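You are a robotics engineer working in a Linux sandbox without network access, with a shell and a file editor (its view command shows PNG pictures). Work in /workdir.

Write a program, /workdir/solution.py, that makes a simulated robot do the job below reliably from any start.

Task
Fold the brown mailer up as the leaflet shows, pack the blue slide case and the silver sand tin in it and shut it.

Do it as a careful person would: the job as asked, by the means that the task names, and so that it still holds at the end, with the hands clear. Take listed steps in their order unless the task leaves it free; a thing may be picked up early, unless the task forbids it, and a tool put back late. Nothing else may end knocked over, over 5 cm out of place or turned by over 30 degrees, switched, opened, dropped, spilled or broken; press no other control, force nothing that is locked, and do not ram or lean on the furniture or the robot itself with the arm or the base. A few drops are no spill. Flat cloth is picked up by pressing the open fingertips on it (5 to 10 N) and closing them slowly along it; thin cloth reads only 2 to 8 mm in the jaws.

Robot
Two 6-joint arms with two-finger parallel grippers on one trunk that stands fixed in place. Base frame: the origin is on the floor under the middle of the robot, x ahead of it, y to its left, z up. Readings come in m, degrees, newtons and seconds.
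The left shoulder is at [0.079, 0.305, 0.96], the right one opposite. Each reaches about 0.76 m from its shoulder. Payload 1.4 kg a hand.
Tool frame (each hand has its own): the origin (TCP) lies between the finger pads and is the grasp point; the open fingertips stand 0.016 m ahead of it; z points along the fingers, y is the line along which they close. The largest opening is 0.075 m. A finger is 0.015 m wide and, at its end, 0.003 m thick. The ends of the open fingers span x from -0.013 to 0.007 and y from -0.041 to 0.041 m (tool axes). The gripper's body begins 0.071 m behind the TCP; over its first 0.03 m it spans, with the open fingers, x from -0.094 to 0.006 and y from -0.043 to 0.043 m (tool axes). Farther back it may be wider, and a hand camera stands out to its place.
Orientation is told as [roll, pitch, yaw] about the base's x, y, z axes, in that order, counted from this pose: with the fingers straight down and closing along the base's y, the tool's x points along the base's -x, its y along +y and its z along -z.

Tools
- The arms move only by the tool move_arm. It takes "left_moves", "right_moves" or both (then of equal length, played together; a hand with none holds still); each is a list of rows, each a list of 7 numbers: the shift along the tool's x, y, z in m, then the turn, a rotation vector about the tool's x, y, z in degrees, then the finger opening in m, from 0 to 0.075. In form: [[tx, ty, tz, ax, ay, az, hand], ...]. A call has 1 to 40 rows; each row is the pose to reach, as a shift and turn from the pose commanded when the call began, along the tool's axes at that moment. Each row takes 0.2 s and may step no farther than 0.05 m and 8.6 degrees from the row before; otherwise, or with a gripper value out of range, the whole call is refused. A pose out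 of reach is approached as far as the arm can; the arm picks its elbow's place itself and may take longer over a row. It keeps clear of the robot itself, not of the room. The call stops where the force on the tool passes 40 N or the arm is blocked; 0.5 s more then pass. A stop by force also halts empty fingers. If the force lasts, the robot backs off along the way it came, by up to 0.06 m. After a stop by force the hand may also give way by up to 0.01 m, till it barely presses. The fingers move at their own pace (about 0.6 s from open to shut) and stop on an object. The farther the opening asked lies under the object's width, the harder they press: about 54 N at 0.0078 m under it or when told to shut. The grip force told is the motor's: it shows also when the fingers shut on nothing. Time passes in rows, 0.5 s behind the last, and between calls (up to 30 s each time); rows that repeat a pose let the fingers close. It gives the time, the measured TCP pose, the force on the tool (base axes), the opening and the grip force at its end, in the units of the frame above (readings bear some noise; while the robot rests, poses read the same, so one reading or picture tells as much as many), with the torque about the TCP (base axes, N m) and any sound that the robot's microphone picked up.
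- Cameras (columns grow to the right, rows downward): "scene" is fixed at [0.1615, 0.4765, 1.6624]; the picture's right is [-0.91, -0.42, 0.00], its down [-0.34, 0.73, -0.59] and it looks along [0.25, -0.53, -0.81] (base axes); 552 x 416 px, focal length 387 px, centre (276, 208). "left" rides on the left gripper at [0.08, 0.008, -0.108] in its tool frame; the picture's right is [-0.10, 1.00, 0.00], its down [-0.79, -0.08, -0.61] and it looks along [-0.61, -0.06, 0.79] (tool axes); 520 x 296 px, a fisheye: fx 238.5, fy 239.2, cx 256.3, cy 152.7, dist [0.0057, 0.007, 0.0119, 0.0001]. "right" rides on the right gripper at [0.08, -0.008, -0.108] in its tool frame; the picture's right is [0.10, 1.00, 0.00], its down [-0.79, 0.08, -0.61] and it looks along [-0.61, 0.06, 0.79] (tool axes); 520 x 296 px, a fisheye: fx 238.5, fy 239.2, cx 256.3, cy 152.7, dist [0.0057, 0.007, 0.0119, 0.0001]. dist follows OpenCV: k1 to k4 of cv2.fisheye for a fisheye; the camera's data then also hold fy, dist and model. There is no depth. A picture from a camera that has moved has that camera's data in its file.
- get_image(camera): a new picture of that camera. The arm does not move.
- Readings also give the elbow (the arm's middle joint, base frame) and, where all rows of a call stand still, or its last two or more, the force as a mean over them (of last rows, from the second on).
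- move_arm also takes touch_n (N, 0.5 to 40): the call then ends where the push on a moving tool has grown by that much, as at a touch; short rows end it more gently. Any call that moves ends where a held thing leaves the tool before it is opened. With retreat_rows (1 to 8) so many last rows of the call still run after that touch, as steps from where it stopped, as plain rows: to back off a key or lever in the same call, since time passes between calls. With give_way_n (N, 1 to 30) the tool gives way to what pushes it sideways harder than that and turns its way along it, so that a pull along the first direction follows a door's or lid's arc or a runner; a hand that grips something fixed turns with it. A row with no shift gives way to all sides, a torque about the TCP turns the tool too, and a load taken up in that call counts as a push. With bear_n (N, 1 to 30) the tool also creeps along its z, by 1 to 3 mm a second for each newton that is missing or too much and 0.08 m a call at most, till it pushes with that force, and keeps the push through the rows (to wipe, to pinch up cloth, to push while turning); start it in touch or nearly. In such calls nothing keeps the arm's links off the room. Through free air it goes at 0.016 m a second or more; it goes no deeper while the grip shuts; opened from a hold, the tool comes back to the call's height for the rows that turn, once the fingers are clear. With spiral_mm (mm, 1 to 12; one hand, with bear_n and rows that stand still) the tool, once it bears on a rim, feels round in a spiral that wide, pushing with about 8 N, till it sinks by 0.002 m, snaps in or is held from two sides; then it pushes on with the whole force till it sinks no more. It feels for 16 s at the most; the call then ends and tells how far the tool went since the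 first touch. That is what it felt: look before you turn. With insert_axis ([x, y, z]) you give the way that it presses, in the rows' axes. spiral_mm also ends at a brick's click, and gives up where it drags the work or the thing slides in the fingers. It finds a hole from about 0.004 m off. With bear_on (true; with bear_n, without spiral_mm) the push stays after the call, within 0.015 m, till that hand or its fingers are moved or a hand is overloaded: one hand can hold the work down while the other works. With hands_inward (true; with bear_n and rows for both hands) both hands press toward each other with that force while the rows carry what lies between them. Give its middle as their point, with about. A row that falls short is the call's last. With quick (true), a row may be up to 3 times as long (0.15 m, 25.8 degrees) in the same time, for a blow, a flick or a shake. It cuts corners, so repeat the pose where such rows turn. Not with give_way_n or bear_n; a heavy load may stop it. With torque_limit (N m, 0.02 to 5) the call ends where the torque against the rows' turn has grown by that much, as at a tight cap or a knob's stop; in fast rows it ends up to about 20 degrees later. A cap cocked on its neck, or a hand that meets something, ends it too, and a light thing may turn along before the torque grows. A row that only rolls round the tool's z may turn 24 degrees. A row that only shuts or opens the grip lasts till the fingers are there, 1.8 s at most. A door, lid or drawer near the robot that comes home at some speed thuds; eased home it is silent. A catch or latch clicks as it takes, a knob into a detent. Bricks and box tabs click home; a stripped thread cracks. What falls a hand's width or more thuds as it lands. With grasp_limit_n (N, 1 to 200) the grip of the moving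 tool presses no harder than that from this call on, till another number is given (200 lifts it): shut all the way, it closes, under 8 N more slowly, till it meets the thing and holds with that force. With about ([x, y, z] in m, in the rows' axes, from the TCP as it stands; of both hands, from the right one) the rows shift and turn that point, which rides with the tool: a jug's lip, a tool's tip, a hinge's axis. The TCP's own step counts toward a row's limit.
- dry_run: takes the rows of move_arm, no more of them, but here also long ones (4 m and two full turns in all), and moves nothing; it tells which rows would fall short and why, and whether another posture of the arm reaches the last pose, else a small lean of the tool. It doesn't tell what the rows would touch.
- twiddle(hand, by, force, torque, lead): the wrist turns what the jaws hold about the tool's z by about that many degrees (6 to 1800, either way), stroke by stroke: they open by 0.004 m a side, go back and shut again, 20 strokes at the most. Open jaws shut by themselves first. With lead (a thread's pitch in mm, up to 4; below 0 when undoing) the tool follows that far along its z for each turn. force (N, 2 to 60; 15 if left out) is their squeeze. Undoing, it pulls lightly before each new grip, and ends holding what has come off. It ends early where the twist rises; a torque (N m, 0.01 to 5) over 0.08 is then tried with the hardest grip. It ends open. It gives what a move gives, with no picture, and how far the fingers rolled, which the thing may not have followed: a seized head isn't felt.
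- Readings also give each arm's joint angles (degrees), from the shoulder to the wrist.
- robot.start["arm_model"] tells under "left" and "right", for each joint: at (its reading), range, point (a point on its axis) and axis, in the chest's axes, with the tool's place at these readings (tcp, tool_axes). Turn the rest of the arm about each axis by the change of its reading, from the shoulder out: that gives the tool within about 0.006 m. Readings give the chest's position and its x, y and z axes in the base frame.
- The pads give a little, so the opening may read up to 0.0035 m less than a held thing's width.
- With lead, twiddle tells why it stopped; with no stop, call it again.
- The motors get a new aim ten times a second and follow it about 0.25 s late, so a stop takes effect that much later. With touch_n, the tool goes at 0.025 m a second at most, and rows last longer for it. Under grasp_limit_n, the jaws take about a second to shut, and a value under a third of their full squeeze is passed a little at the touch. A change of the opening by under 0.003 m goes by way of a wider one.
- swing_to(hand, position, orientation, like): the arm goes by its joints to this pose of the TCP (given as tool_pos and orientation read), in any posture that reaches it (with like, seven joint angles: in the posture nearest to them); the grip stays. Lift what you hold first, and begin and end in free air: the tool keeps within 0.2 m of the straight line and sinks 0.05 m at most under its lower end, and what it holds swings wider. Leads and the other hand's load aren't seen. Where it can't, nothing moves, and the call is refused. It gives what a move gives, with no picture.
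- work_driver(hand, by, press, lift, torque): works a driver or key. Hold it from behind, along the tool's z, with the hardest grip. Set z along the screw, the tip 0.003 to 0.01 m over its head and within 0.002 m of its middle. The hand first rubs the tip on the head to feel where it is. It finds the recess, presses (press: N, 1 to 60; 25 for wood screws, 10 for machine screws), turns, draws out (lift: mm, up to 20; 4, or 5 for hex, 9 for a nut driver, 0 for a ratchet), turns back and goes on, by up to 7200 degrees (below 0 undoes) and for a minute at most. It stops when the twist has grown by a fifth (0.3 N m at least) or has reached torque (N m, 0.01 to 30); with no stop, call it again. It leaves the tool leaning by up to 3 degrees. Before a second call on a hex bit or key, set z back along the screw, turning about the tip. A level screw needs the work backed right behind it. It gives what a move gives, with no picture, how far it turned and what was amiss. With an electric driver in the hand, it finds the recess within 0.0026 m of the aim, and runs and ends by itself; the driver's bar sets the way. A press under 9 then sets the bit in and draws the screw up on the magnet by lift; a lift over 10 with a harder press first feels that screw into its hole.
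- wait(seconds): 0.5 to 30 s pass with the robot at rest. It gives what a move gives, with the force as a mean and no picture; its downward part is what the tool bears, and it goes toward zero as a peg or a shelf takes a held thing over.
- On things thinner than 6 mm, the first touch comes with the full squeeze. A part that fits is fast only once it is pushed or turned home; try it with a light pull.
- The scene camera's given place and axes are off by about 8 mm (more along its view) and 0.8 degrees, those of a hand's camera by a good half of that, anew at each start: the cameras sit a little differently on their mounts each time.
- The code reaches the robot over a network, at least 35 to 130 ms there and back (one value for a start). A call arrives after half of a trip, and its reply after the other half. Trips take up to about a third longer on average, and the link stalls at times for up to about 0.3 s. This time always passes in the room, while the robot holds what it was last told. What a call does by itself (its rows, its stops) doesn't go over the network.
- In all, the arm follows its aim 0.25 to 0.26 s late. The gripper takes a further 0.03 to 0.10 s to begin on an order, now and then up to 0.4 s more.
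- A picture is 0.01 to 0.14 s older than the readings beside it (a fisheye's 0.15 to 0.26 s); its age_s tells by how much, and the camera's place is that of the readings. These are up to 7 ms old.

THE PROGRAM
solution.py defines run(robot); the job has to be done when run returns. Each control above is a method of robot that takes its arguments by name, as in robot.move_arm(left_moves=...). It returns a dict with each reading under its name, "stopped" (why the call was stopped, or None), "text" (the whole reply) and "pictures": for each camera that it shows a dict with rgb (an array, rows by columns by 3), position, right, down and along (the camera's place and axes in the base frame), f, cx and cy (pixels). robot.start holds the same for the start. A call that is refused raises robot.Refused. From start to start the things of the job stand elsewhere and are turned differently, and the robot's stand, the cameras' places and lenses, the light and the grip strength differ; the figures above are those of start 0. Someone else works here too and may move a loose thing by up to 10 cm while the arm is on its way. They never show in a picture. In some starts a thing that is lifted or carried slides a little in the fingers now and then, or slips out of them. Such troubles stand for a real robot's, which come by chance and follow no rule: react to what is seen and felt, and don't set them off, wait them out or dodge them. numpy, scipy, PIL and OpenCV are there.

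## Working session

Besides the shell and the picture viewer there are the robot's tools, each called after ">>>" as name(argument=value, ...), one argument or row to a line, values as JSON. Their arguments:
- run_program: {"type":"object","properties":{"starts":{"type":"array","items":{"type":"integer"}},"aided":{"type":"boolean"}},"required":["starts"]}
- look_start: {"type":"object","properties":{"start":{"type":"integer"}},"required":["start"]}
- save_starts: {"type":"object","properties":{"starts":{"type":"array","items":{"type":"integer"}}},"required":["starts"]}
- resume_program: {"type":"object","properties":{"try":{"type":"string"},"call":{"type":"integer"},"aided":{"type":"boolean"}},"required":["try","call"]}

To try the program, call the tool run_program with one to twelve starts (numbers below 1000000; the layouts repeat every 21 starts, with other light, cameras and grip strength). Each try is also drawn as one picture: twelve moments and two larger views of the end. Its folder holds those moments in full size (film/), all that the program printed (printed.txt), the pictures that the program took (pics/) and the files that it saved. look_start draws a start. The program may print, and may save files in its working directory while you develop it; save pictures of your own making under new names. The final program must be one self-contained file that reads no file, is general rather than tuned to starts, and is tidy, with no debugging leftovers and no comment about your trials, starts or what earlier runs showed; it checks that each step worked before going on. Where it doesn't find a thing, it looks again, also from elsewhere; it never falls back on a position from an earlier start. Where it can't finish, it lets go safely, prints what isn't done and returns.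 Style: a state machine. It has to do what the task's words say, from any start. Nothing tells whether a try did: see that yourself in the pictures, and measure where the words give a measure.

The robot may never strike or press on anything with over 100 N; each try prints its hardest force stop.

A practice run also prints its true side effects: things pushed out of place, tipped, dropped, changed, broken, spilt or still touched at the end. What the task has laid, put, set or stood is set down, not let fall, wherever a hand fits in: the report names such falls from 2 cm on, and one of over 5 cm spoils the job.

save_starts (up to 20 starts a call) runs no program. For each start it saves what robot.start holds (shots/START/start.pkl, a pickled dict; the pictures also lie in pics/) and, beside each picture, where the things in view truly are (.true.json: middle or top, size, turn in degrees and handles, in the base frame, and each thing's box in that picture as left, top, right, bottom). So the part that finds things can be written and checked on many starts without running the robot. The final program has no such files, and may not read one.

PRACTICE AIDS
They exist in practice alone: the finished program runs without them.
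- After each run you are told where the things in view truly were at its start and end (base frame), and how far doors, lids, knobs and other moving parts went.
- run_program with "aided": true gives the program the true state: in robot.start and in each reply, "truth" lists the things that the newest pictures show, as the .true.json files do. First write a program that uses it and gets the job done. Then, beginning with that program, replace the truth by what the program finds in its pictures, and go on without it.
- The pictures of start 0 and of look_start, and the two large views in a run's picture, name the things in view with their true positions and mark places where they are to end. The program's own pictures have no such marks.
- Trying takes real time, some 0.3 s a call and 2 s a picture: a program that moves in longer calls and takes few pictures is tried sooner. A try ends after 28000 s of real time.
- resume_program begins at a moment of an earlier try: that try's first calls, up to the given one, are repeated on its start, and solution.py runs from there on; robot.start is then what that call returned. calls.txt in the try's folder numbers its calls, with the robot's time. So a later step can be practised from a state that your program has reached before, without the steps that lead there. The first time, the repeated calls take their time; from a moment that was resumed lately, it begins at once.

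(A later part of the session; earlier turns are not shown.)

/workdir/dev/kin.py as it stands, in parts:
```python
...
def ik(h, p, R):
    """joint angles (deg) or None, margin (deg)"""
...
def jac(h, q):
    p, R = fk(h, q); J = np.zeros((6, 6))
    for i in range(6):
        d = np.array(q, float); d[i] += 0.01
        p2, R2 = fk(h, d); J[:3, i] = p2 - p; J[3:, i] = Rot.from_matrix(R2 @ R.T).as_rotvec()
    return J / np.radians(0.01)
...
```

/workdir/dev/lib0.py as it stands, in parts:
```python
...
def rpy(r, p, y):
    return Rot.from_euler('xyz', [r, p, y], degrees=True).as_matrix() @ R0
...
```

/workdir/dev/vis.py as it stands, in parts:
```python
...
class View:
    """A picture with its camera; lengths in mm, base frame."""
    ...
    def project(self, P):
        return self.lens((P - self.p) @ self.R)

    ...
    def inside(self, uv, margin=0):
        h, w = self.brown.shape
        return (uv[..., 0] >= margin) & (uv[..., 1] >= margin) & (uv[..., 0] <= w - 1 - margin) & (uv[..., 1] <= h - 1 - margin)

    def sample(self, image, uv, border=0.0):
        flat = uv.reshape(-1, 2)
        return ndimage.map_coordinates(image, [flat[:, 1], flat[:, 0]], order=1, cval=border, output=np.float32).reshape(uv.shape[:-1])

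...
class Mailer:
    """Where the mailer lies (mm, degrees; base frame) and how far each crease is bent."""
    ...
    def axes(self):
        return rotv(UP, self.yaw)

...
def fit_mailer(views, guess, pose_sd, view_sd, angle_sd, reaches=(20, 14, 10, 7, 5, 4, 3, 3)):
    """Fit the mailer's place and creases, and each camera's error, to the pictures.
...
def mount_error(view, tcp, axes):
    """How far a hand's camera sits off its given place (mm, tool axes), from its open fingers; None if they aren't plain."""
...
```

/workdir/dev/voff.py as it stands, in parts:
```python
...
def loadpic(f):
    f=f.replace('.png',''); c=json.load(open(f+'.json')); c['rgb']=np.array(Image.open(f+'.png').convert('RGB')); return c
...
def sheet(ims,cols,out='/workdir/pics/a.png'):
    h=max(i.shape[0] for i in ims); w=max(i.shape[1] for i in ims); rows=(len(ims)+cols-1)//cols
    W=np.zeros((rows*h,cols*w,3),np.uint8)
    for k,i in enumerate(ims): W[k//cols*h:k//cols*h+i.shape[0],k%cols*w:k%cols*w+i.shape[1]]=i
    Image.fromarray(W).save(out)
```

```bash
cd /workdir; cat > dev/t_err.py <<'E'
exec(open('/workdir/dev/voff.py').read())
def true_pose(T):
    m=T['brown mailer']; A=[np.array([0,0.])]; B=[np.array(m['centre'][:2])*1000]
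    y=np.radians(m['yaw']); return Mailer(*B[0],m['yaw'])
out={}
for run,M0 in (('018_start6',Mailer(460.8,53.0,171.6)),('018_start14',Mailer(417,-4,-83.9))):
    log=pickle.load(open(f'runs/{run}/log.pkl','rb')); shots=[l for l in log if len(l)>2]
    fs=[f for f in sorted(glob.glob(f'runs/{run}/pics/*.png')) if '000_' not in f]
    for h in ('left','right'):
        S=[(l[0],View(loadpic(f),np.array(l[0][h+'_tool_pos'])*1000)) for l,f in zip(shots,fs) if l[2]==h]
        E=[mount_error(v,v.pivot,rpy(*r[h+'_orientation'])) for r,v in S]; E=np.array([e for e in E if e is not None]); mo=np.median(E,0)
        print(run,h,'mount',mo.round(2),E.std(0).round(2),len(E)); rows=[]
        for r,v in S:
            R=rpy(*r[h+'_orientation']); v.p=v.p+R@mo
            m,e,q,sd=fit_mailer([v],M0,[.01,.01,.01],[[6,6,6,4,4,4]],{},reaches=(30,20,14,10,7,5,4,3,3))
            qq=ik(h,v.pivot/1000,R)[0]; rows.append((qq,e[0],q,v.pivot,R))
            if run=='018_start6' and h=='left': print(qq.round(),e[0].round(1),round(q,2))
        out[run,h]=rows
pickle.dump(out,open('dev/err.pkl','wb'))
for k,rows in out.items():
    h=k[1]; rows=[r for r in rows if r[2]>0.7]; Y=np.array([r[1] for r in rows]); sc=np.array([1,1,1,3,3,3.])
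    def J6(q):
        J=jac(h,q)*np.pi/180; return np.vstack([J[:3]*1000,np.degrees(J[3:])])
    def tool(R): return np.block([[R,np.zeros((3,3))],[np.zeros((3,3)),R]])
    def base(p):
        d=p-np.array([60,300*(1 if h=='left' else -1),900]); K=np.array([[0,d[2],-d[1]],[-d[2],0,d[0]],[d[1],-d[0],0]])*np.pi/180; return np.block([[np.eye(3),K],[np.zeros((3,3)),np.eye(3)]])
    print(k,len(rows),'raw rms',np.sqrt((Y**2).mean(0)).round(1),'sd',Y.std(0).round(1))
    for name,f in (('joints',lambda r:J6(r[0])),('j+tool',lambda r:np.hstack([J6(r[0]),tool(r[4])])),('j+tool+base',lambda r:np.hstack([J6(r[0]),tool(r[4]),base(r[3])])),('+gain',lambda r:np.hstack([J6(r[0]),tool(r[4]),base(r[3]),J6(r[0])*(r[0]-[0,45,100,0,90,0])/60]))):
        A=np.vstack([f(r)*sc[:,None] for r in rows]); y=(Y*sc).ravel(); x=np.linalg.solve(A.T@A+0.2*np.eye(A.shape[1]),A.T@y)
        print('   ',name,((y-A@x).reshape(-1,6)/sc).std(0).round(2),x.round(1) if name!='j+tool+base' else '')
E
python3 dev/t_err.py
```

```text
018_start6 left mount [ 2.44  5.06 -1.7 ] [0.55 0.37 0.31] 18
[ 37.  41.  73.  48.  72. 105.] [-1.1  4.8  1.   0.9  0.5  2.6] 0.89
[ 26.  39.  83.  50.  66. -84.] [-2.6  4.9  1.3  1.   1.7  2.2] 0.79
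[  27.   40.   82.   44.   69. -106.] [-1.   8.   0.1  0.8  1.9  2.4] 0.76
[ 28.  31. 110.  21.  72.  89.] [1.8 4.7 0.9 0.7 1.1 2.7] 0.91
[ 16.  -9. 131.  36.  80. -42.] [-6.   4.9  0.1 -0.8  0.9  2.5] 0.87
[ 42.  49.  59.  72.  90. -25.] [-0.7  3.5  1.7  0.7  0.3  2.7] 0.86
[ 36.  24.  98.  59.  90. -13.] [-3.5  3.8  1.3  0.3 -0.1  2.7] 0.9
[34. 44. 65. 71. 90. 66.] [ 0.9  2.6  1.4  0.7 -0.1  2.6] 0.92
[20. 47. 77. 38. 73. 97.] [1.4 3.6 0.7 0.6 1.3 2.6] 0.93
[ 51.  23. 101.  38. 107. -71.] [-1.1  7.   1.1  0.1  0.6  2.5] 0.86
[ 43.  26.  88.  66.  90. -36.] [-3.2  4.1  2.3  0.7  0.1  2.4] 0.91
[ 30.  36.  75.  69.  90. -98.] [-1.6  4.8  3.3  0.7  0.8  2.6] 0.87
[ 32.   3. 128.  26.  82. -43.] [-3.7  7.6  0.  -0.4  1.1  2.5] 0.87
[32. 43. 59. 78. 90. 83.] [3.1 2.7 1.6 1.  0.  2.8] 0.86
[ 39.   3. 129.  25.  81. -79.] [-2.9  8.3  1.   0.5  1.3  2.4] 0.85
[ 12.  11. 115.  44.  67.  36.] [-3.5  3.   1.6  0.1  0.7  2.5] 0.89
[ 35.  21.  95.  63.  90. -83.] [-2.5  6.9  2.9  0.6  0.5  3.3] 0.88
[37. 26. 90. 64. 90. 83.] [ 1.   3.8  2.   0.9 -0.4  2.9] 0.89
018_start6 right mount [-2.85  1.9  -0.93] [0.28 0.26 0.35] 17
018_start14 left mount [-0.46  1.64  0.45] [0.42 0.31 0.22] 18
018_start14 right mount [1.16 2.15 6.02] [0.16 0.23 0.24] 18
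('018_start6', 'left') 18 raw rms [2.7 5.3 1.6 0.7 0.9 2.6] sd [2.3 1.8 0.9 0.5 0.6 0.2]
    joints [1.28 1.34 0.7  0.31 0.4  0.21] [-0.3 -0.5  0.3  0.7  0.5  2.3]
    j+tool [1.23 1.02 0.56 0.19 0.21 0.2 ] [-0.2 -0.1  0.4  0.3  0.6  1.5  0.5 -0.7 -2.8  0.3 -0.3 -0.9]
    j+tool+base [1.2  0.9  0.61 0.16 0.21 0.19] 
    +gain [1.09 0.82 0.56 0.13 0.18 0.19] [-0.1  0.   0.7  0.7  0.3  1.5  0.4 -0.6 -0.9  0.3 -0.3 -1.1  2.9  0.6 -0.7  0.1 -0.6  0.1  0.3  0.9  0.5 -0.1 -0.1 -0. ]
('018_start6', 'right') 17 raw rms [ 2.8 12.3  5.6  3.5  2.7  0.2] sd [1.8 4.1 2.7 1.  0.7 0.2]
    joints [2.06 3.42 2.51 0.39 0.45 0.21] [-1.1  2.  -2.6  4.6  0.6 -1.2]
    j+tool [2.48 3.2  2.04 0.31 0.43 0.2 ] [-1.2  1.7 -3.   5.2  0.5 -0.8  1.  -0.3  3.2  0.1 -0.3 -0.5]
    j+tool+base [1.08 1.51 0.58 0.19 0.21 0.19] 
    +gain [0.9  1.17 0.52 0.18 0.26 0.18] [ 0.1  2.6 -1.6  4.6 -0.2 -0.2  1.2 -0.2 -2.2  0.  -0.4 -0.1 10.9 -1.  -1.2 -0.  -1.6  0.1 -1.1 -0.1  0.5 -0.  -0.7 -0. ]
('018_start14', 'left') 18 raw rms [3.7 5.8 3.  2.  1.4 2.1] sd [2.1 1.5 2.2 0.6 0.4 0.2]
    joints [1.27 2.01 1.84 0.47 0.39 0.13] [-0.6  1.7 -2.4  2.9  0.4 -2.9]
    j+tool [1.35 2.01 1.79 0.22 0.21 0.1 ] [-0.7  1.7 -2.6  3.3  0.3 -1.8  0.7  1.   0.8 -0.4 -0.3  1.1]
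    j+tool+base [0.7  0.82 0.46 0.15 0.13 0.11] 
    +gain [0.7  0.75 0.45 0.16 0.13 0.1 ] [ 0.   1.5 -1.1  2.9  0.2 -1.6  0.1  0.9 -1.  -0.5 -0.4  0.9  7.6  0.1 -0.4 -0.  -0.5 -0.  -0.5 -0.1  0.4 -0.1 -0.1 -0. ]
('018_start14', 'right') 18 raw rms [2.7 6.  4.9 3.8 0.7 1.3] sd [1.4 2.5 2.7 0.5 0.7 0.6]
    joints [1.52 2.04 1.65 0.32 0.28 0.16] [ 0.4  1.5 -1.8  2.4  2.8 -1.6]
    j+tool [1.6  2.06 1.48 0.17 0.25 0.14] [ 0.3  1.4 -1.8  2.6  2.6 -0.9 -0.5 -0.   0.7  0.1 -0.3 -0.8]
    j+tool+base [0.69 0.98 0.46 0.12 0.14 0.13] 
    +gain [0.59 0.81 0.53 0.08 0.14 0.14] [ 0.4  1.7 -0.8  2.4  2.2 -0.7  0.1 -0.1 -1.6  0.  -0.4 -0.7  6.4  1.7 -0.6  0.  -0.9  0.4 -0.6 -0.   0.3 -0.1 -0.6 -0. ]
```

```bash
cd /workdir
python3 - <<'E'
exec(open('/workdir/dev/voff.py').read())
ims=[]
for s in range(20):
    st=pickle.load(open(f'shots/{s}/start.pkl','rb')); T={t['name']:t for c in ('scene','left','right') for t in json.load(open(f'shots/{s}/pics/000_{c}.true.json'))['things']}
    m=T['brown mailer']; M=Mailer(m['centre'][0]*1000,m['centre'][1]*1000,m['yaw']); line='%2d'%s
    for c in ('scene','left','right'):
        v=View(st['pictures'][c]); g=np.mgrid[-60:60:10,-80:200:10].reshape(2,-1).T; P=np.c_[g,0*g[:,0]]@M.axes.T+M.origin
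        uv=v.project(P); ok=v.inside(uv); rgb=v.rgb[uv[ok,1].astype(int),uv[ok,0].astype(int)].astype(float)
        b=v.sample(v.brown,uv[ok]); card=np.percentile(b,75) if ok.sum()>20 else np.nan
        g=np.mgrid[360:700:20,-600:600:20].reshape(2,-1).T; uv=v.project(np.c_[g,740+0*g[:,0]]); ok=v.inside(uv); t=v.sample(v.brown,uv[ok]); L=np.exp(v.sample(v.light,uv[ok]))
        line+='  | card %.2f table %.2f L %3.0f'%(card,np.median(t),np.median(L))
    print(line)
    v=View(st['pictures']['scene']); X,Y=np.meshgrid(np.arange(700,-700,-5.),np.arange(900,50,-5.)); uv=v.project(np.stack([Y,X,740+0*X],-1)).astype(np.float32)
    ims.append(cv2.remap(v.rgb,uv[...,0],uv[...,1],cv2.INTER_LINEAR))
sheet(ims,5)
E
```

```text
 0  | card 0.17 table 0.03 L 390  | card 0.16 table 0.02 L 399  | card 0.16 table 0.02 L 414
 1  | card 0.15 table 0.02 L 322  | card 0.16 table 0.02 L 295  | card 0.16 table 0.02 L 346
 2  | card 0.16 table 0.02 L 347  | card 0.18 table 0.04 L 360  | card 0.18 table 0.05 L 340
 3  | card 0.13 table -0.02 L 413  | card 0.14 table 0.00 L 354  | card 0.17 table 0.04 L 326
 4  | card 0.14 table 0.01 L 394  | card 0.17 table 0.04 L 418  | card 0.16 table 0.02 L 424
 5  | card 0.15 table 0.01 L 393  | card 0.14 table 0.01 L 413  | card 0.11 table -0.03 L 348
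 6  | card 0.12 table -0.02 L 387  | card 0.13 table -0.02 L 401  | card 0.13 table -0.01 L 433
 7  | card 0.17 table 0.03 L 363  | card 0.20 table 0.06 L 357  | card 0.20 table 0.06 L 376
 8  | card 0.19 table 0.05 L 407  | card 0.17 table 0.03 L 454  | card 0.17 table 0.04 L 376
 9  | card 0.18 table 0.04 L 394  | card 0.18 table 0.04 L 345  | card 0.20 table 0.07 L 329
10  | card 0.16 table 0.02 L 447  | card 0.16 table 0.03 L 402  | card 0.17 table 0.03 L 383
11  | card 0.19 table 0.05 L 408  | card 0.20 table 0.06 L 373  | card 0.15 table 0.02 L 439
12  | card 0.15 table 0.01 L 325  | card 0.16 table 0.01 L 328  | card 0.13 table -0.01 L 368
13  | card 0.16 table 0.02 L 348  | card 0.15 table 0.02 L 342  | card 0.16 table 0.02 L 365
14  | card 0.17 table 0.02 L 436  | card 0.16 table 0.02 L 416  | card 0.16 table 0.02 L 408
15  | card 0.21 table 0.07 L 427  | card 0.17 table 0.03 L 406  | card 0.17 table 0.04 L 419
16  | card 0.16 table 0.02 L 342  | card 0.16 table 0.02 L 388  | card 0.18 table 0.03 L 377
17  | card 0.16 table 0.02 L 382  | card 0.15 table 0.01 L 397  | card 0.16 table 0.02 L 407
18  | card 0.15 table 0.02 L 360  | card 0.12 table -0.02 L 405  | card 0.15 table 0.00 L 352
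19  | card 0.17 table 0.03 L 437  | card 0.16 table 0.02 L 401  | card 0.16 table 0.02 L 384
```

View /workdir/pics/a.png

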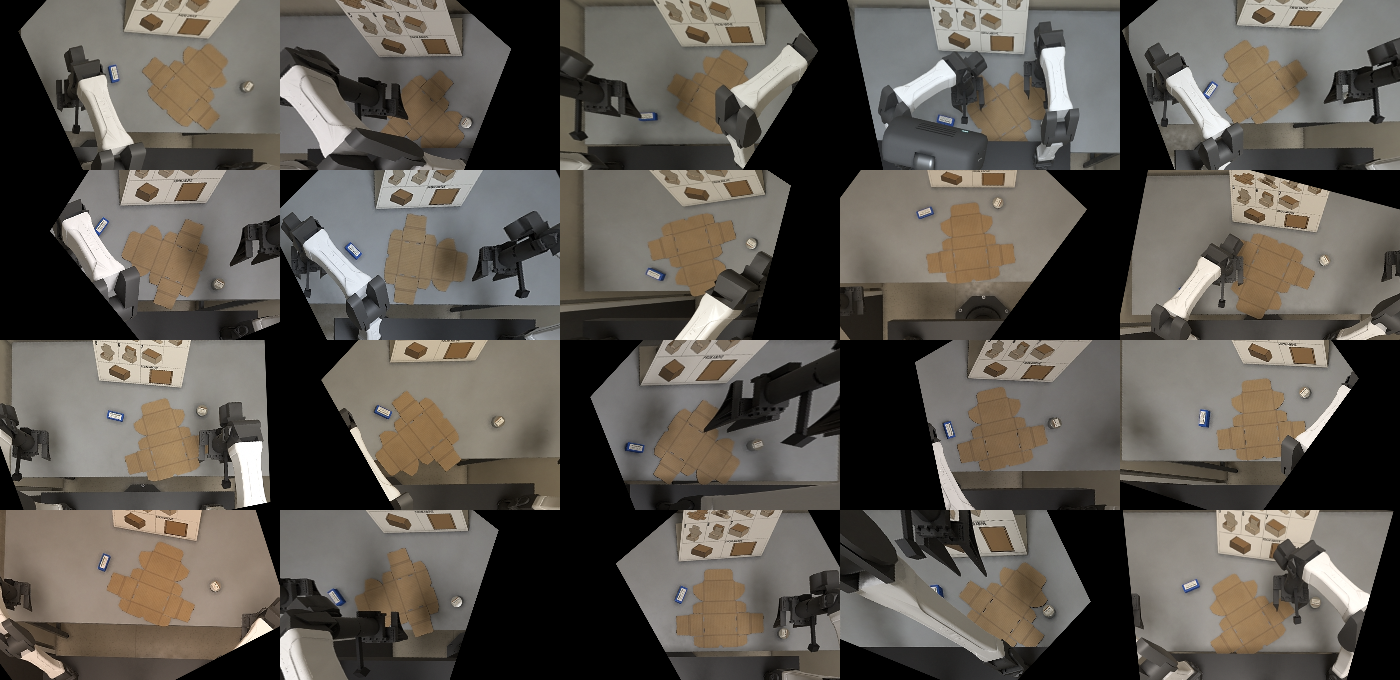

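```bash
cd /workdir; ls dev; wc -l dev/*.py; ls runs | tail -30
```

```text
aid.py
avg.npy
cam.py
clear.py
e1.py
e2.py
e3.py
e4.py
e5.py
e6.py
e7.py
e8.py
err.pkl
job0.py
kin.py
lib0.py
model.py
off.py
sheet.py
t_err.py
t_finger.py
vis.py
voff.py
   15 dev/aid.py
   26 dev/cam.py
   65 dev/clear.py
   10 dev/e1.py
   27 dev/e2.py
   30 dev/e3.py
   48 dev/e4.py
   21 dev/e5.py
   12 dev/e6.py
   30 dev/e7.py
   19 dev/e8.py
   87 dev/job0.py
   50 dev/kin.py
   73 dev/lib0.py
   56 dev/model.py
   23 dev/off.py
   17 dev/sheet.py
   30 dev/t_err.py
   51 dev/t_finger.py
  290 dev/vis.py
   23 dev/voff.py
 1003 total
002_start1
003_start14
004_start14
005_start13
006_start14
007_start14
008_start14
009_start14
010_start14
011_start14
012_start14
013_start14
014_start6
015_start27
015_start48
015_start6
016_start6
017_start6
018_start14
018_start6
```

```bash
cd /workdir/dev; cat model.py vis.py
```

```text
# ---------------------------------------------------------------- the mailer
# Box frame, mm: origin under the middle of the base, x along its long side, y toward the lid, z up.
CARD = 3.0


def flip(points, sx=1, sy=1):
    return [(sx * x, sy * y) for x, y in points]


def symmetric(half):
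    return half + flip(half, -1)[::-1]


def make_panels():
    """name -> (parent, point on the crease, direction away from the crease, outline), all as laid flat."""
    notch = [(10.5 * np.sin(a), -117.3 + 10.5 * np.cos(a)) for a in np.radians([22, 56, 90])]
    corner = [(51.5 + 22 * np.cos(a), 257.5 + 22 * np.sin(a)) for a in np.radians([0, 30, 60, 90])]
    ear = [(85, 57.5), (131, 57.5), (135.5, 62), (135.5, 99.5), (110, 114), (85, 115)]
    wing = [(77, 119.5), (84, 120), (95, 124), (105, 130.5), (120, 148), (131.5, 163), (131.5, 195), (79, 215), (77, 215)]
    inner = [(158, 52), (219.5, 48.5), (219.5, 38), (222.5, 37), (222.5, 20), (219.5, 19)]
    panels = {
        'base': (None, (0, 0), (0, 0), symmetric([(88.3, -54.1), (88.3, 54.1)])),
        'front': ('base', (0, -54.1), (0, -1), symmetric(notch + [(85, -117.3), (85, -54.1)])),
        'back': ('base', (0, 54.1), (0, 1), symmetric([(85, 54.1), (85, 117)])),
        'lid': ('back', (0, 117), (0, 1), symmetric([(77, 117), (77, 215), (78.5, 215.5), (78.5, 221.7)])),
        'tuck': ('lid', (0, 221.7), (0, 1), symmetric([(73.5, 221.7)] + corner)),
    }
    for s, k in ((1, '+'), (-1, '-')):
        panels['wing' + k] = ('lid', (77 * s, 0), (s, 0), flip(wing, s))
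        panels['front_ear' + k] = ('front', (85 * s, 0), (s, 0), flip(ear, s, -1))
        panels['back_ear' + k] = ('back', (85 * s, 0), (s, 0), flip(ear, s))
        panels['outer' + k] = ('base', (88.3 * s, 0), (s, 0), flip([(88.3, -55.5), (151.4, -55.5), (151.4, 55.5), (88.3, 55.5)], s))
        panels['top' + k] = ('outer' + k, (151.4 * s, 0), (s, 0), flip([(151.4, -52), (158, -52), (158, 52), (151.4, 52)], s))
        panels['inner' + k] = ('top' + k, (158 * s, 0), (s, 0), flip(inner + flip(inner, 1, -1)[::-1], s))
    return {n: (parent, np.array([*at, CARD / 2]), np.array([*out, 0.0]), np.array(outline, float))
            for n, (parent, at, out, outline) in panels.items()}


PANELS = make_panels()
CREASES = [n for n in PANELS if n != 'base']


def fold(angles):
    """name -> (R, t) that takes a panel's flat coordinates to the box frame."""
    poses = {'base': (np.eye(3), np.zeros(3))}
    for name in CREASES:
        parent, at, out, _ = PANELS[name]
        R = rotv([out[1], -out[0], 0], angles.get(name, 0.0))
        Rp, tp = poses[parent]
        poses[name] = (Rp @ R, Rp @ (at - R @ at) + tp)
    return poses


def on_panel(angles, name, x, y, z=CARD / 2):
    R, t = fold(angles)[name]
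    return R @ [x, y, z] + t
# ---------------------------------------------------------------- pictures
class View:
    """A picture with its camera; lengths in mm, base frame."""

    def __init__(self, picture, pivot=None):
        self.rgb = np.asarray(picture['rgb'])[..., :3]
        u, _, vt = np.linalg.svd(np.array([picture['right'], picture['down'], picture['along']], float).T)
        self.R = u @ vt
        self.p = np.array(picture['position'], float) * 1000
        self.pivot = self.p.copy() if pivot is None else np.array(pivot, float)
        self.f = np.array([picture['f'], picture.get('fy', picture['f'])], float)
        self.c = np.array([picture['cx'], picture['cy']], float)
        self.k = np.array(picture['dist'], float) if picture.get('model') == 'fisheye' else None
        rgb = cv2.GaussianBlur(self.rgb.astype(np.float32), (0, 0), 0.7)
        total = rgb.sum(2)
        self.brown = (rgb[..., 0] - rgb[..., 2]) / (total + 30)
        self.light = np.log(total + 30)
        dark = (total < 0.5 * np.percentile(total, 75)) & (np.abs(self.brown) < 0.07)
        self.dark = cv2.morphologyEx(dark.astype(np.uint8), cv2.MORPH_OPEN, np.ones((4, 4), np.uint8))

    def lens(self, X):
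        if self.k is None:
            return self.c + self.f * X[..., :2] / np.maximum(X[..., 2:], 1.0)
        r = np.hypot(X[..., 0], X[..., 1]) + 1e-9
        t = np.arctan2(r, X[..., 2])
        return self.c + self.f * X[..., :2] * (t * np.polyval([*self.k[::-1], 1], t * t) / r)[..., None]

    def project(self, P):
        return self.lens((P - self.p) @ self.R)

    def rays(self, uv):
        xy = (np.asarray(uv, float) - self.c) / self.f
        r = np.hypot(xy[..., 0], xy[..., 1]) + 1e-9
        t = np.arctan(r) if self.k is None else r
        for _ in range(0 if self.k is None else 6):
            t = r / np.polyval([*self.k[::-1], 1], t * t)
        return np.concatenate([xy * (np.sin(t) / r)[..., None], np.cos(t)[..., None]], -1) @ self.R.T

    def on_plane(self, uv, z):
        d = self.rays(uv)
        return self.p + d * ((z - self.p[2]) / np.minimum(d[..., 2], -1e-3))[..., None]

    def inside(self, uv, margin=0):
        h, w = self.brown.shape
        return (uv[..., 0] >= margin) & (uv[..., 1] >= margin) & (uv[..., 0] <= w - 1 - margin) & (uv[..., 1] <= h - 1 - margin)

    def sample(self, image, uv, border=0.0):
        flat = uv.reshape(-1, 2)
        return ndimage.map_coordinates(image, [flat[:, 1], flat[:, 0]], order=1, cval=border, output=np.float32).reshape(uv.shape[:-1])

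    def moved(self, error):
        """The same picture with its camera shifted by error[:3] (mm) and turned by error[3:] (degrees) about the pivot."""
        other = copy.copy(self)
        turn = Rot.from_rotvec(np.radians(error[3:])).as_matrix()
        other.R = turn @ self.R
        other.pivot = self.pivot + error[:3]
        other.p = other.pivot + turn @ (self.p - self.pivot)
        return other


def panel_stencils():
    """Each panel as a raster of half millimetres, for ray tests."""
    stencils = {}
    for name, (_, _, _, outline) in PANELS.items():
        corner = outline.min(0) - 1
        size = np.ceil((outline.max(0) + 1 - corner) * 2).astype(int) + 1
        raster = np.zeros(size[::-1], np.uint8)
        cv2.fillPoly(raster, [np.round((outline - corner) * 2).astype(np.int32)], 1)
        for slot in SLOTS if name == 'base' else ():
            cv2.fillPoly(raster, [np.round((slot - corner) * 2).astype(np.int32)], 0)
        stencils[name] = (corner, raster > 0)
    return stencils


SLOTS = [np.array(flip([(79.2, 17), (84.2, 17), (84.2, 40), (79.2, 40)], sx, sy)) for sx in (1, -1) for sy in (1, -1)]
STENCILS = panel_stencils()
NAMES = list(PANELS)


def covers(name, xy):
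    corner, raster = STENCILS[name]
    ij = np.clip(np.round((xy - corner) * 2), 0, np.array(raster.shape[::-1]) - 1).astype(int)
    return raster[ij[..., 1], ij[..., 0]]


def edge_points(spacing=6.0):
    """Points along every panel's outline: panel, place, outward direction, and the panel across the crease or -1."""
    rows = []
    for i, (name, (parent, _, _, outline)) in enumerate(PANELS.items()):
        joined = [j for j, n in enumerate(NAMES) if n == parent or PANELS[n][0] == name]
        for loop in [outline] + (SLOTS if name == 'base' else []):
            for a, b in zip(loop, np.roll(loop, -1, 0)):
                length = np.linalg.norm(b - a)
                count = int(length / spacing + 0.3)
                for k in range(count):
                    p = a + (b - a) * (k + 0.5) / count
                    out = np.array([b[1] - a[1], a[0] - b[0]]) / length
                    out *= -1 if covers(name, p + 1.2 * out) else 1
                    across = [j for j in joined if covers(NAMES[j], p + 0.8 * out)]
                    if not across or across[0] < i:
                        rows.append([i, *p, CARD / 2, *out, 0, across[0] if across else -1])
    rows = np.array(rows)
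    return rows[:, 0].astype(int), rows[:, 1:4], rows[:, 4:7], rows[:, 7].astype(int)


EDGE_PANEL, EDGE_AT, EDGE_OUT, EDGE_ACROSS = edge_points()


def lineage(name):
    return [] if name == 'base' else [name] + lineage(PANELS[name][0])


CARRIES = np.array([[crease in lineage(name) for name in NAMES] for crease in CREASES])


class Mailer:
    """Where the mailer lies (mm, degrees; base frame) and how far each crease is bent."""

    def __init__(self, x, y, yaw, angles=None):
        self.x, self.y, self.yaw = x, y, yaw
        self.angles = {name: 0.0 for name in CREASES} | (angles or {})

    @property
    def origin(self):
        return np.array([self.x, self.y, TABLE])

    @property
    def axes(self):
        return rotv(UP, self.yaw)

    def panels(self):
        poses = fold(self.angles)
        return (self.axes @ np.array([poses[n][0] for n in NAMES]),
                np.array([poses[n][1] for n in NAMES]) @ self.axes.T + self.origin)


def first_hit(Rs, ts, eye, directions):
    """Distance along each ray to the nearest panel, and that panel (-1 for none)."""
    depth, which = np.full(len(directions), np.inf), np.full(len(directions), -1)
    for i, name in enumerate(NAMES):
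        start, d = (eye - ts[i]) @ Rs[i], directions @ Rs[i]
        t = (CARD / 2 - start[2]) / np.where(np.abs(d[:, 2]) < 1e-6, 1e-6, d[:, 2])
        hit = (t > 0) & (t < depth) & covers(name, start[:2] + t[:, None] * d[:, :2])
        depth[hit], which[hit] = t[hit], i
    return depth, which


def visible_edges(view, mailer):
    """The edge points that the view should show: index, place, pixel, normal in the picture, and whether they stand against the background."""
    Rs, ts = mailer.panels()
    R = Rs[EDGE_PANEL]
    P = np.einsum('nij,nj->ni', R, EDGE_AT) + ts[EDGE_PANEL]
    out, face = np.einsum('nij,nj->ni', R, EDGE_OUT), R[:, :, 2]
    distance = np.linalg.norm(P - view.p, axis=1)
    sight = (P - view.p) / distance[:, None]
    along = np.cross(out, face)
    across = np.cross(along, sight)
    sine = np.linalg.norm(across, axis=1)
    across *= (np.where((across * out).sum(1) < 0, -1, 1) / np.maximum(sine, 1e-6))[:, None]
    crease = EDGE_ACROSS >= 0
    rim = P + across * (CARD / 2 * np.where(crease, 1.0, np.abs((across * face).sum(1))))[:, None]
    keep = np.flatnonzero(view.inside(view.project(P), 3) & (sine > 0.3) & (sight @ view.R[:, 2] > 0.3))
    if not len(keep):
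        return keep, np.zeros((0, 3)), np.zeros((0, 2)), np.zeros((0, 2)), np.zeros(0, bool)
    P, rim, across, along, distance, sight, crease = (a[keep] for a in (P, rim, across, along, distance, sight, crease))
    gap = np.maximum(3.5, 3.0 * distance / view.f[0])[:, None]
    beyond = P + across * gap - view.p
    free = first_hit(Rs, ts, view.p, sight)[0] > distance - 4
    behind, panel = first_hit(Rs, ts, view.p, beyond / np.linalg.norm(beyond, axis=1)[:, None])
    outline = panel < 0
    bent = np.abs((Rs[panel][:, :, 2] * face[keep]).sum(1)) < 0.85
    good = free & (outline | ((behind > distance - 8) & (bent | (behind > distance + 8))))
    P = np.where(outline[:, None], rim, P)
    uv = view.project(P)
    tangent = view.project(P + along) - uv
    normal = tangent[:, ::-1] * [1, -1] / np.linalg.norm(tangent, axis=1)[:, None]
    normal *= np.sign(((view.project(P + across) - uv) * normal).sum(1))[:, None]
    return keep[good], P[good], uv[good], normal[good], outline[good]


def find_edges(view, uv, normal, outline, reach):
    """For each point: how far along its normal (pixels) the picture shows the edge, and how plainly (0 to 1)."""
    steps = np.arange(-reach - 2, reach + 3)
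    tangent = normal[:, ::-1] * [1, -1]
    at = uv[:, None, None] + steps[None, :, None, None] * normal[:, None, None] + np.array([-1.5, 0, 1.5])[None, None, :, None] * tangent[:, None, None]
    brown, light = view.sample(view.brown, at).mean(2), view.sample(view.light, at).mean(2)
    hidden = ndimage.maximum_filter1d(view.sample(view.dark, at[:, :, 1], 1.0), 7, axis=1)[:, 2:-2] > 0.3
    fall = (brown[:, 1:-3] - brown[:, 3:-1]) / 0.09
    step = np.abs(light[:, 1:-3] - light[:, 3:-1]) / 0.2
    line = (np.minimum(light[:, :-4], light[:, 4:]) - light[:, 2:-2]) / 0.1
    inner = np.maximum(step, line) * (np.minimum(brown[:, :-4], brown[:, 4:]) > 0.09)
    response = np.where(outline[:, None], fall * (brown[:, :-4] > 0.09), inner) * ~hidden
    peak = np.zeros(response.shape, bool)
    peak[:, 1:-1] = (response[:, 1:-1] >= response[:, :-2]) & (response[:, 1:-1] > response[:, 2:])
    rating = np.tanh(1.5 * response) * peak * np.exp(-0.7 * (steps[2:-2] / reach) ** 2)
    best = np.clip(rating.argmax(1), 1, 2 * reach - 1)
    rows = np.arange(len(uv))
    a, b, c = (response[rows, best + k] for k in (-1, 0, 1))
    offset = best - reach + np.clip(0.5 * (a - c) / np.minimum(a - 2 * b + c, -1e-6), -0.5, 0.5)
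    return offset, np.clip((b - 0.2) / 0.4, 0, 1) * peak[rows, best], hidden[:, reach]


def fit_mailer(views, guess, pose_sd, view_sd, angle_sd, reaches=(20, 14, 10, 7, 5, 4, 3, 3)):
    """Fit the mailer's place and creases, and each camera's error, to the pictures.

    Returns the mailer, the cameras' errors, the share of expected edges that was found, and the standard deviations."""
    loose = [name for name in CREASES if angle_sd.get(name, 0) > 0]
    sd = np.concatenate([pose_sd, [angle_sd[n] for n in loose], *view_sd]).astype(float)
    first = 3 + len(loose)
    x = np.zeros(len(sd))

    def state():
        angles = dict(guess.angles) | {n: guess.angles[n] + x[3 + i] for i, n in enumerate(loose)}
        return Mailer(guess.x + x[0], guess.y + x[1], guess.yaw + x[2], angles)

    for reach in reaches:
        mailer = state()
        Rs, ts = mailer.panels()
        rows, offsets, weights, expected = [], [], [], 0
        for v, view in enumerate(views):
            k = first + 6 * v
            view = view.moved(x[k:k + 6])
            index, P, uv, normal, outline = visible_edges(view, mailer)
            if not len(index):
                continue
            offset, plain, hidden = find_edges(view, uv, normal, outline, reach)
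            pull = np.stack([((view.project(P + 0.1 * e) - uv) * normal).sum(1) * 10 for e in np.eye(3)], 1)
            J = np.zeros((len(P), len(x)))
            J[:, :2] = pull[:, :2]
            J[:, 2] = np.radians(np.cross(P - mailer.origin, pull)[:, 2])
            for i, name in enumerate(loose):
                _, at, out, _ = PANELS[name]
                n = NAMES.index(name)
                turn = np.cross(P - (Rs[n] @ at + ts[n]), pull) @ (Rs[n] @ np.cross(out, UP))
                J[:, 3 + i] = np.radians(turn) * CARRIES[CREASES.index(name), EDGE_PANEL[index]]
            J[:, k:k + 3] = -pull
            J[:, k + 3:k + 6] = -np.radians(np.cross(P - view.pivot, pull))
            rows.append(J)
            offsets.append(offset)
            weights.append(plain * np.where(outline, 1.0, 0.1 if reach > 10 else 0.4))
            expected += (np.where(outline, 1.0, 0.4) * ~hidden).sum()
        if not rows:
            return guess, np.zeros((len(views), 6)), 0.0, {}
        J, offset, weight = np.vstack(rows), np.concatenate(offsets), np.concatenate(weights)
        move = np.zeros(len(x))
        for spread in np.geomspace(reach, max(1.0, reach / 5), 5):
            w = weight / (1 + ((offset - J @ move) / spread) ** 2) ** 2 / (4 * spread ** 2)
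            H = (J.T * w) @ J + np.diag(sd ** -2.0)
            move = np.linalg.solve(H, J.T @ (w * offset) - x / sd ** 2)
        x += move
    found = (weight * (np.abs(offset - J @ move) < 1.5)).sum()
    deviation = np.sqrt(np.diag(np.linalg.inv(H)))
    return state(), x[first:].reshape(-1, 6), found / max(expected, 30), dict(zip(['x', 'y', 'yaw'] + loose, deviation))


def finger_outline():
    """Points on the open fingers' silhouettes as the hand's own camera sees them (tool frame): place, direction, outward."""
    up = np.arange(4.5, 46, 3.0)
    thick = np.interp(up, [4.5, 25.5, 28.5, 31.5, 43.5], [2.8, 6.5, 7.1, 8.2, 13.2])
    slant = np.interp(up, [4.5, 10.5, 16.5, 22.5, 43.5], [-7.4, -13.0, -17.7, -21.7, -34.9])
    lines = [(np.c_[x + 0 * up, s * (37.5 + y + 0 * up), 16 - up], [0, s * out, 0])
             for s in (1, -1) for x, y, out in ((7.0, thick, 1.0), (slant, 0.0, -1.0))]
    return (np.vstack([p for p, _ in lines]), np.vstack([np.gradient(p, axis=0) for p, _ in lines]),
            np.vstack([np.tile(n, (len(up), 1)) for _, n in lines]))


def mount_error(view, tcp, axes):
    """How far a hand's camera sits off its given place (mm, tool axes), from its open fingers; None if they aren't plain."""
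    places, directions, outward = finger_outline()
    grey = cv2.GaussianBlur(view.rgb.astype(np.float32).sum(2), (0, 0), 0.6)
    error = np.zeros(3)
    for reach in (18, 10, 5, 3):
        def pixel(step):
            return view.project(tcp + (places + step - error) @ axes.T)
        uv = pixel(0)
        tangent = pixel(0.1 * directions) - uv
        normal = tangent[:, ::-1] * [1, -1] / np.linalg.norm(tangent, axis=1)[:, None]
        normal *= np.sign(((pixel(outward) - uv) * normal).sum(1))[:, None]
        profile = view.sample(grey, uv[:, None] + np.arange(-reach - 1, reach + 2)[None, :, None] * normal[:, None])
        rise = (profile[:, 2:] - profile[:, :-2]) * (profile[:, :-2] < 330)
        best = np.clip(rise.argmax(1), 1, 2 * reach - 1)
        a, b, c = (rise[np.arange(len(uv)), best + k] for k in (-1, 0, 1))
        offset = best - reach + np.clip(0.5 * (a - c) / np.minimum(a - 2 * b + c, -1e-6), -0.5, 0.5)
        J = np.stack([((pixel(-0.1 * e) - uv) * normal).sum(1) * 10 for e in np.eye(3)], 1)
        move = np.zeros(3)
        for spread in (reach, reach / 2, max(reach / 4, 0.7)):
            w = np.clip((b - 20) / 50, 0, 1) / (1 + ((offset - J @ move) / spread) ** 2) ** 2
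            move = np.linalg.solve((J.T * w) @ J + np.eye(3) / 25, J.T @ (w * offset) - error / 25)
        error += move
    return error if (w > 0.3).mean() > 0.6 else None
```

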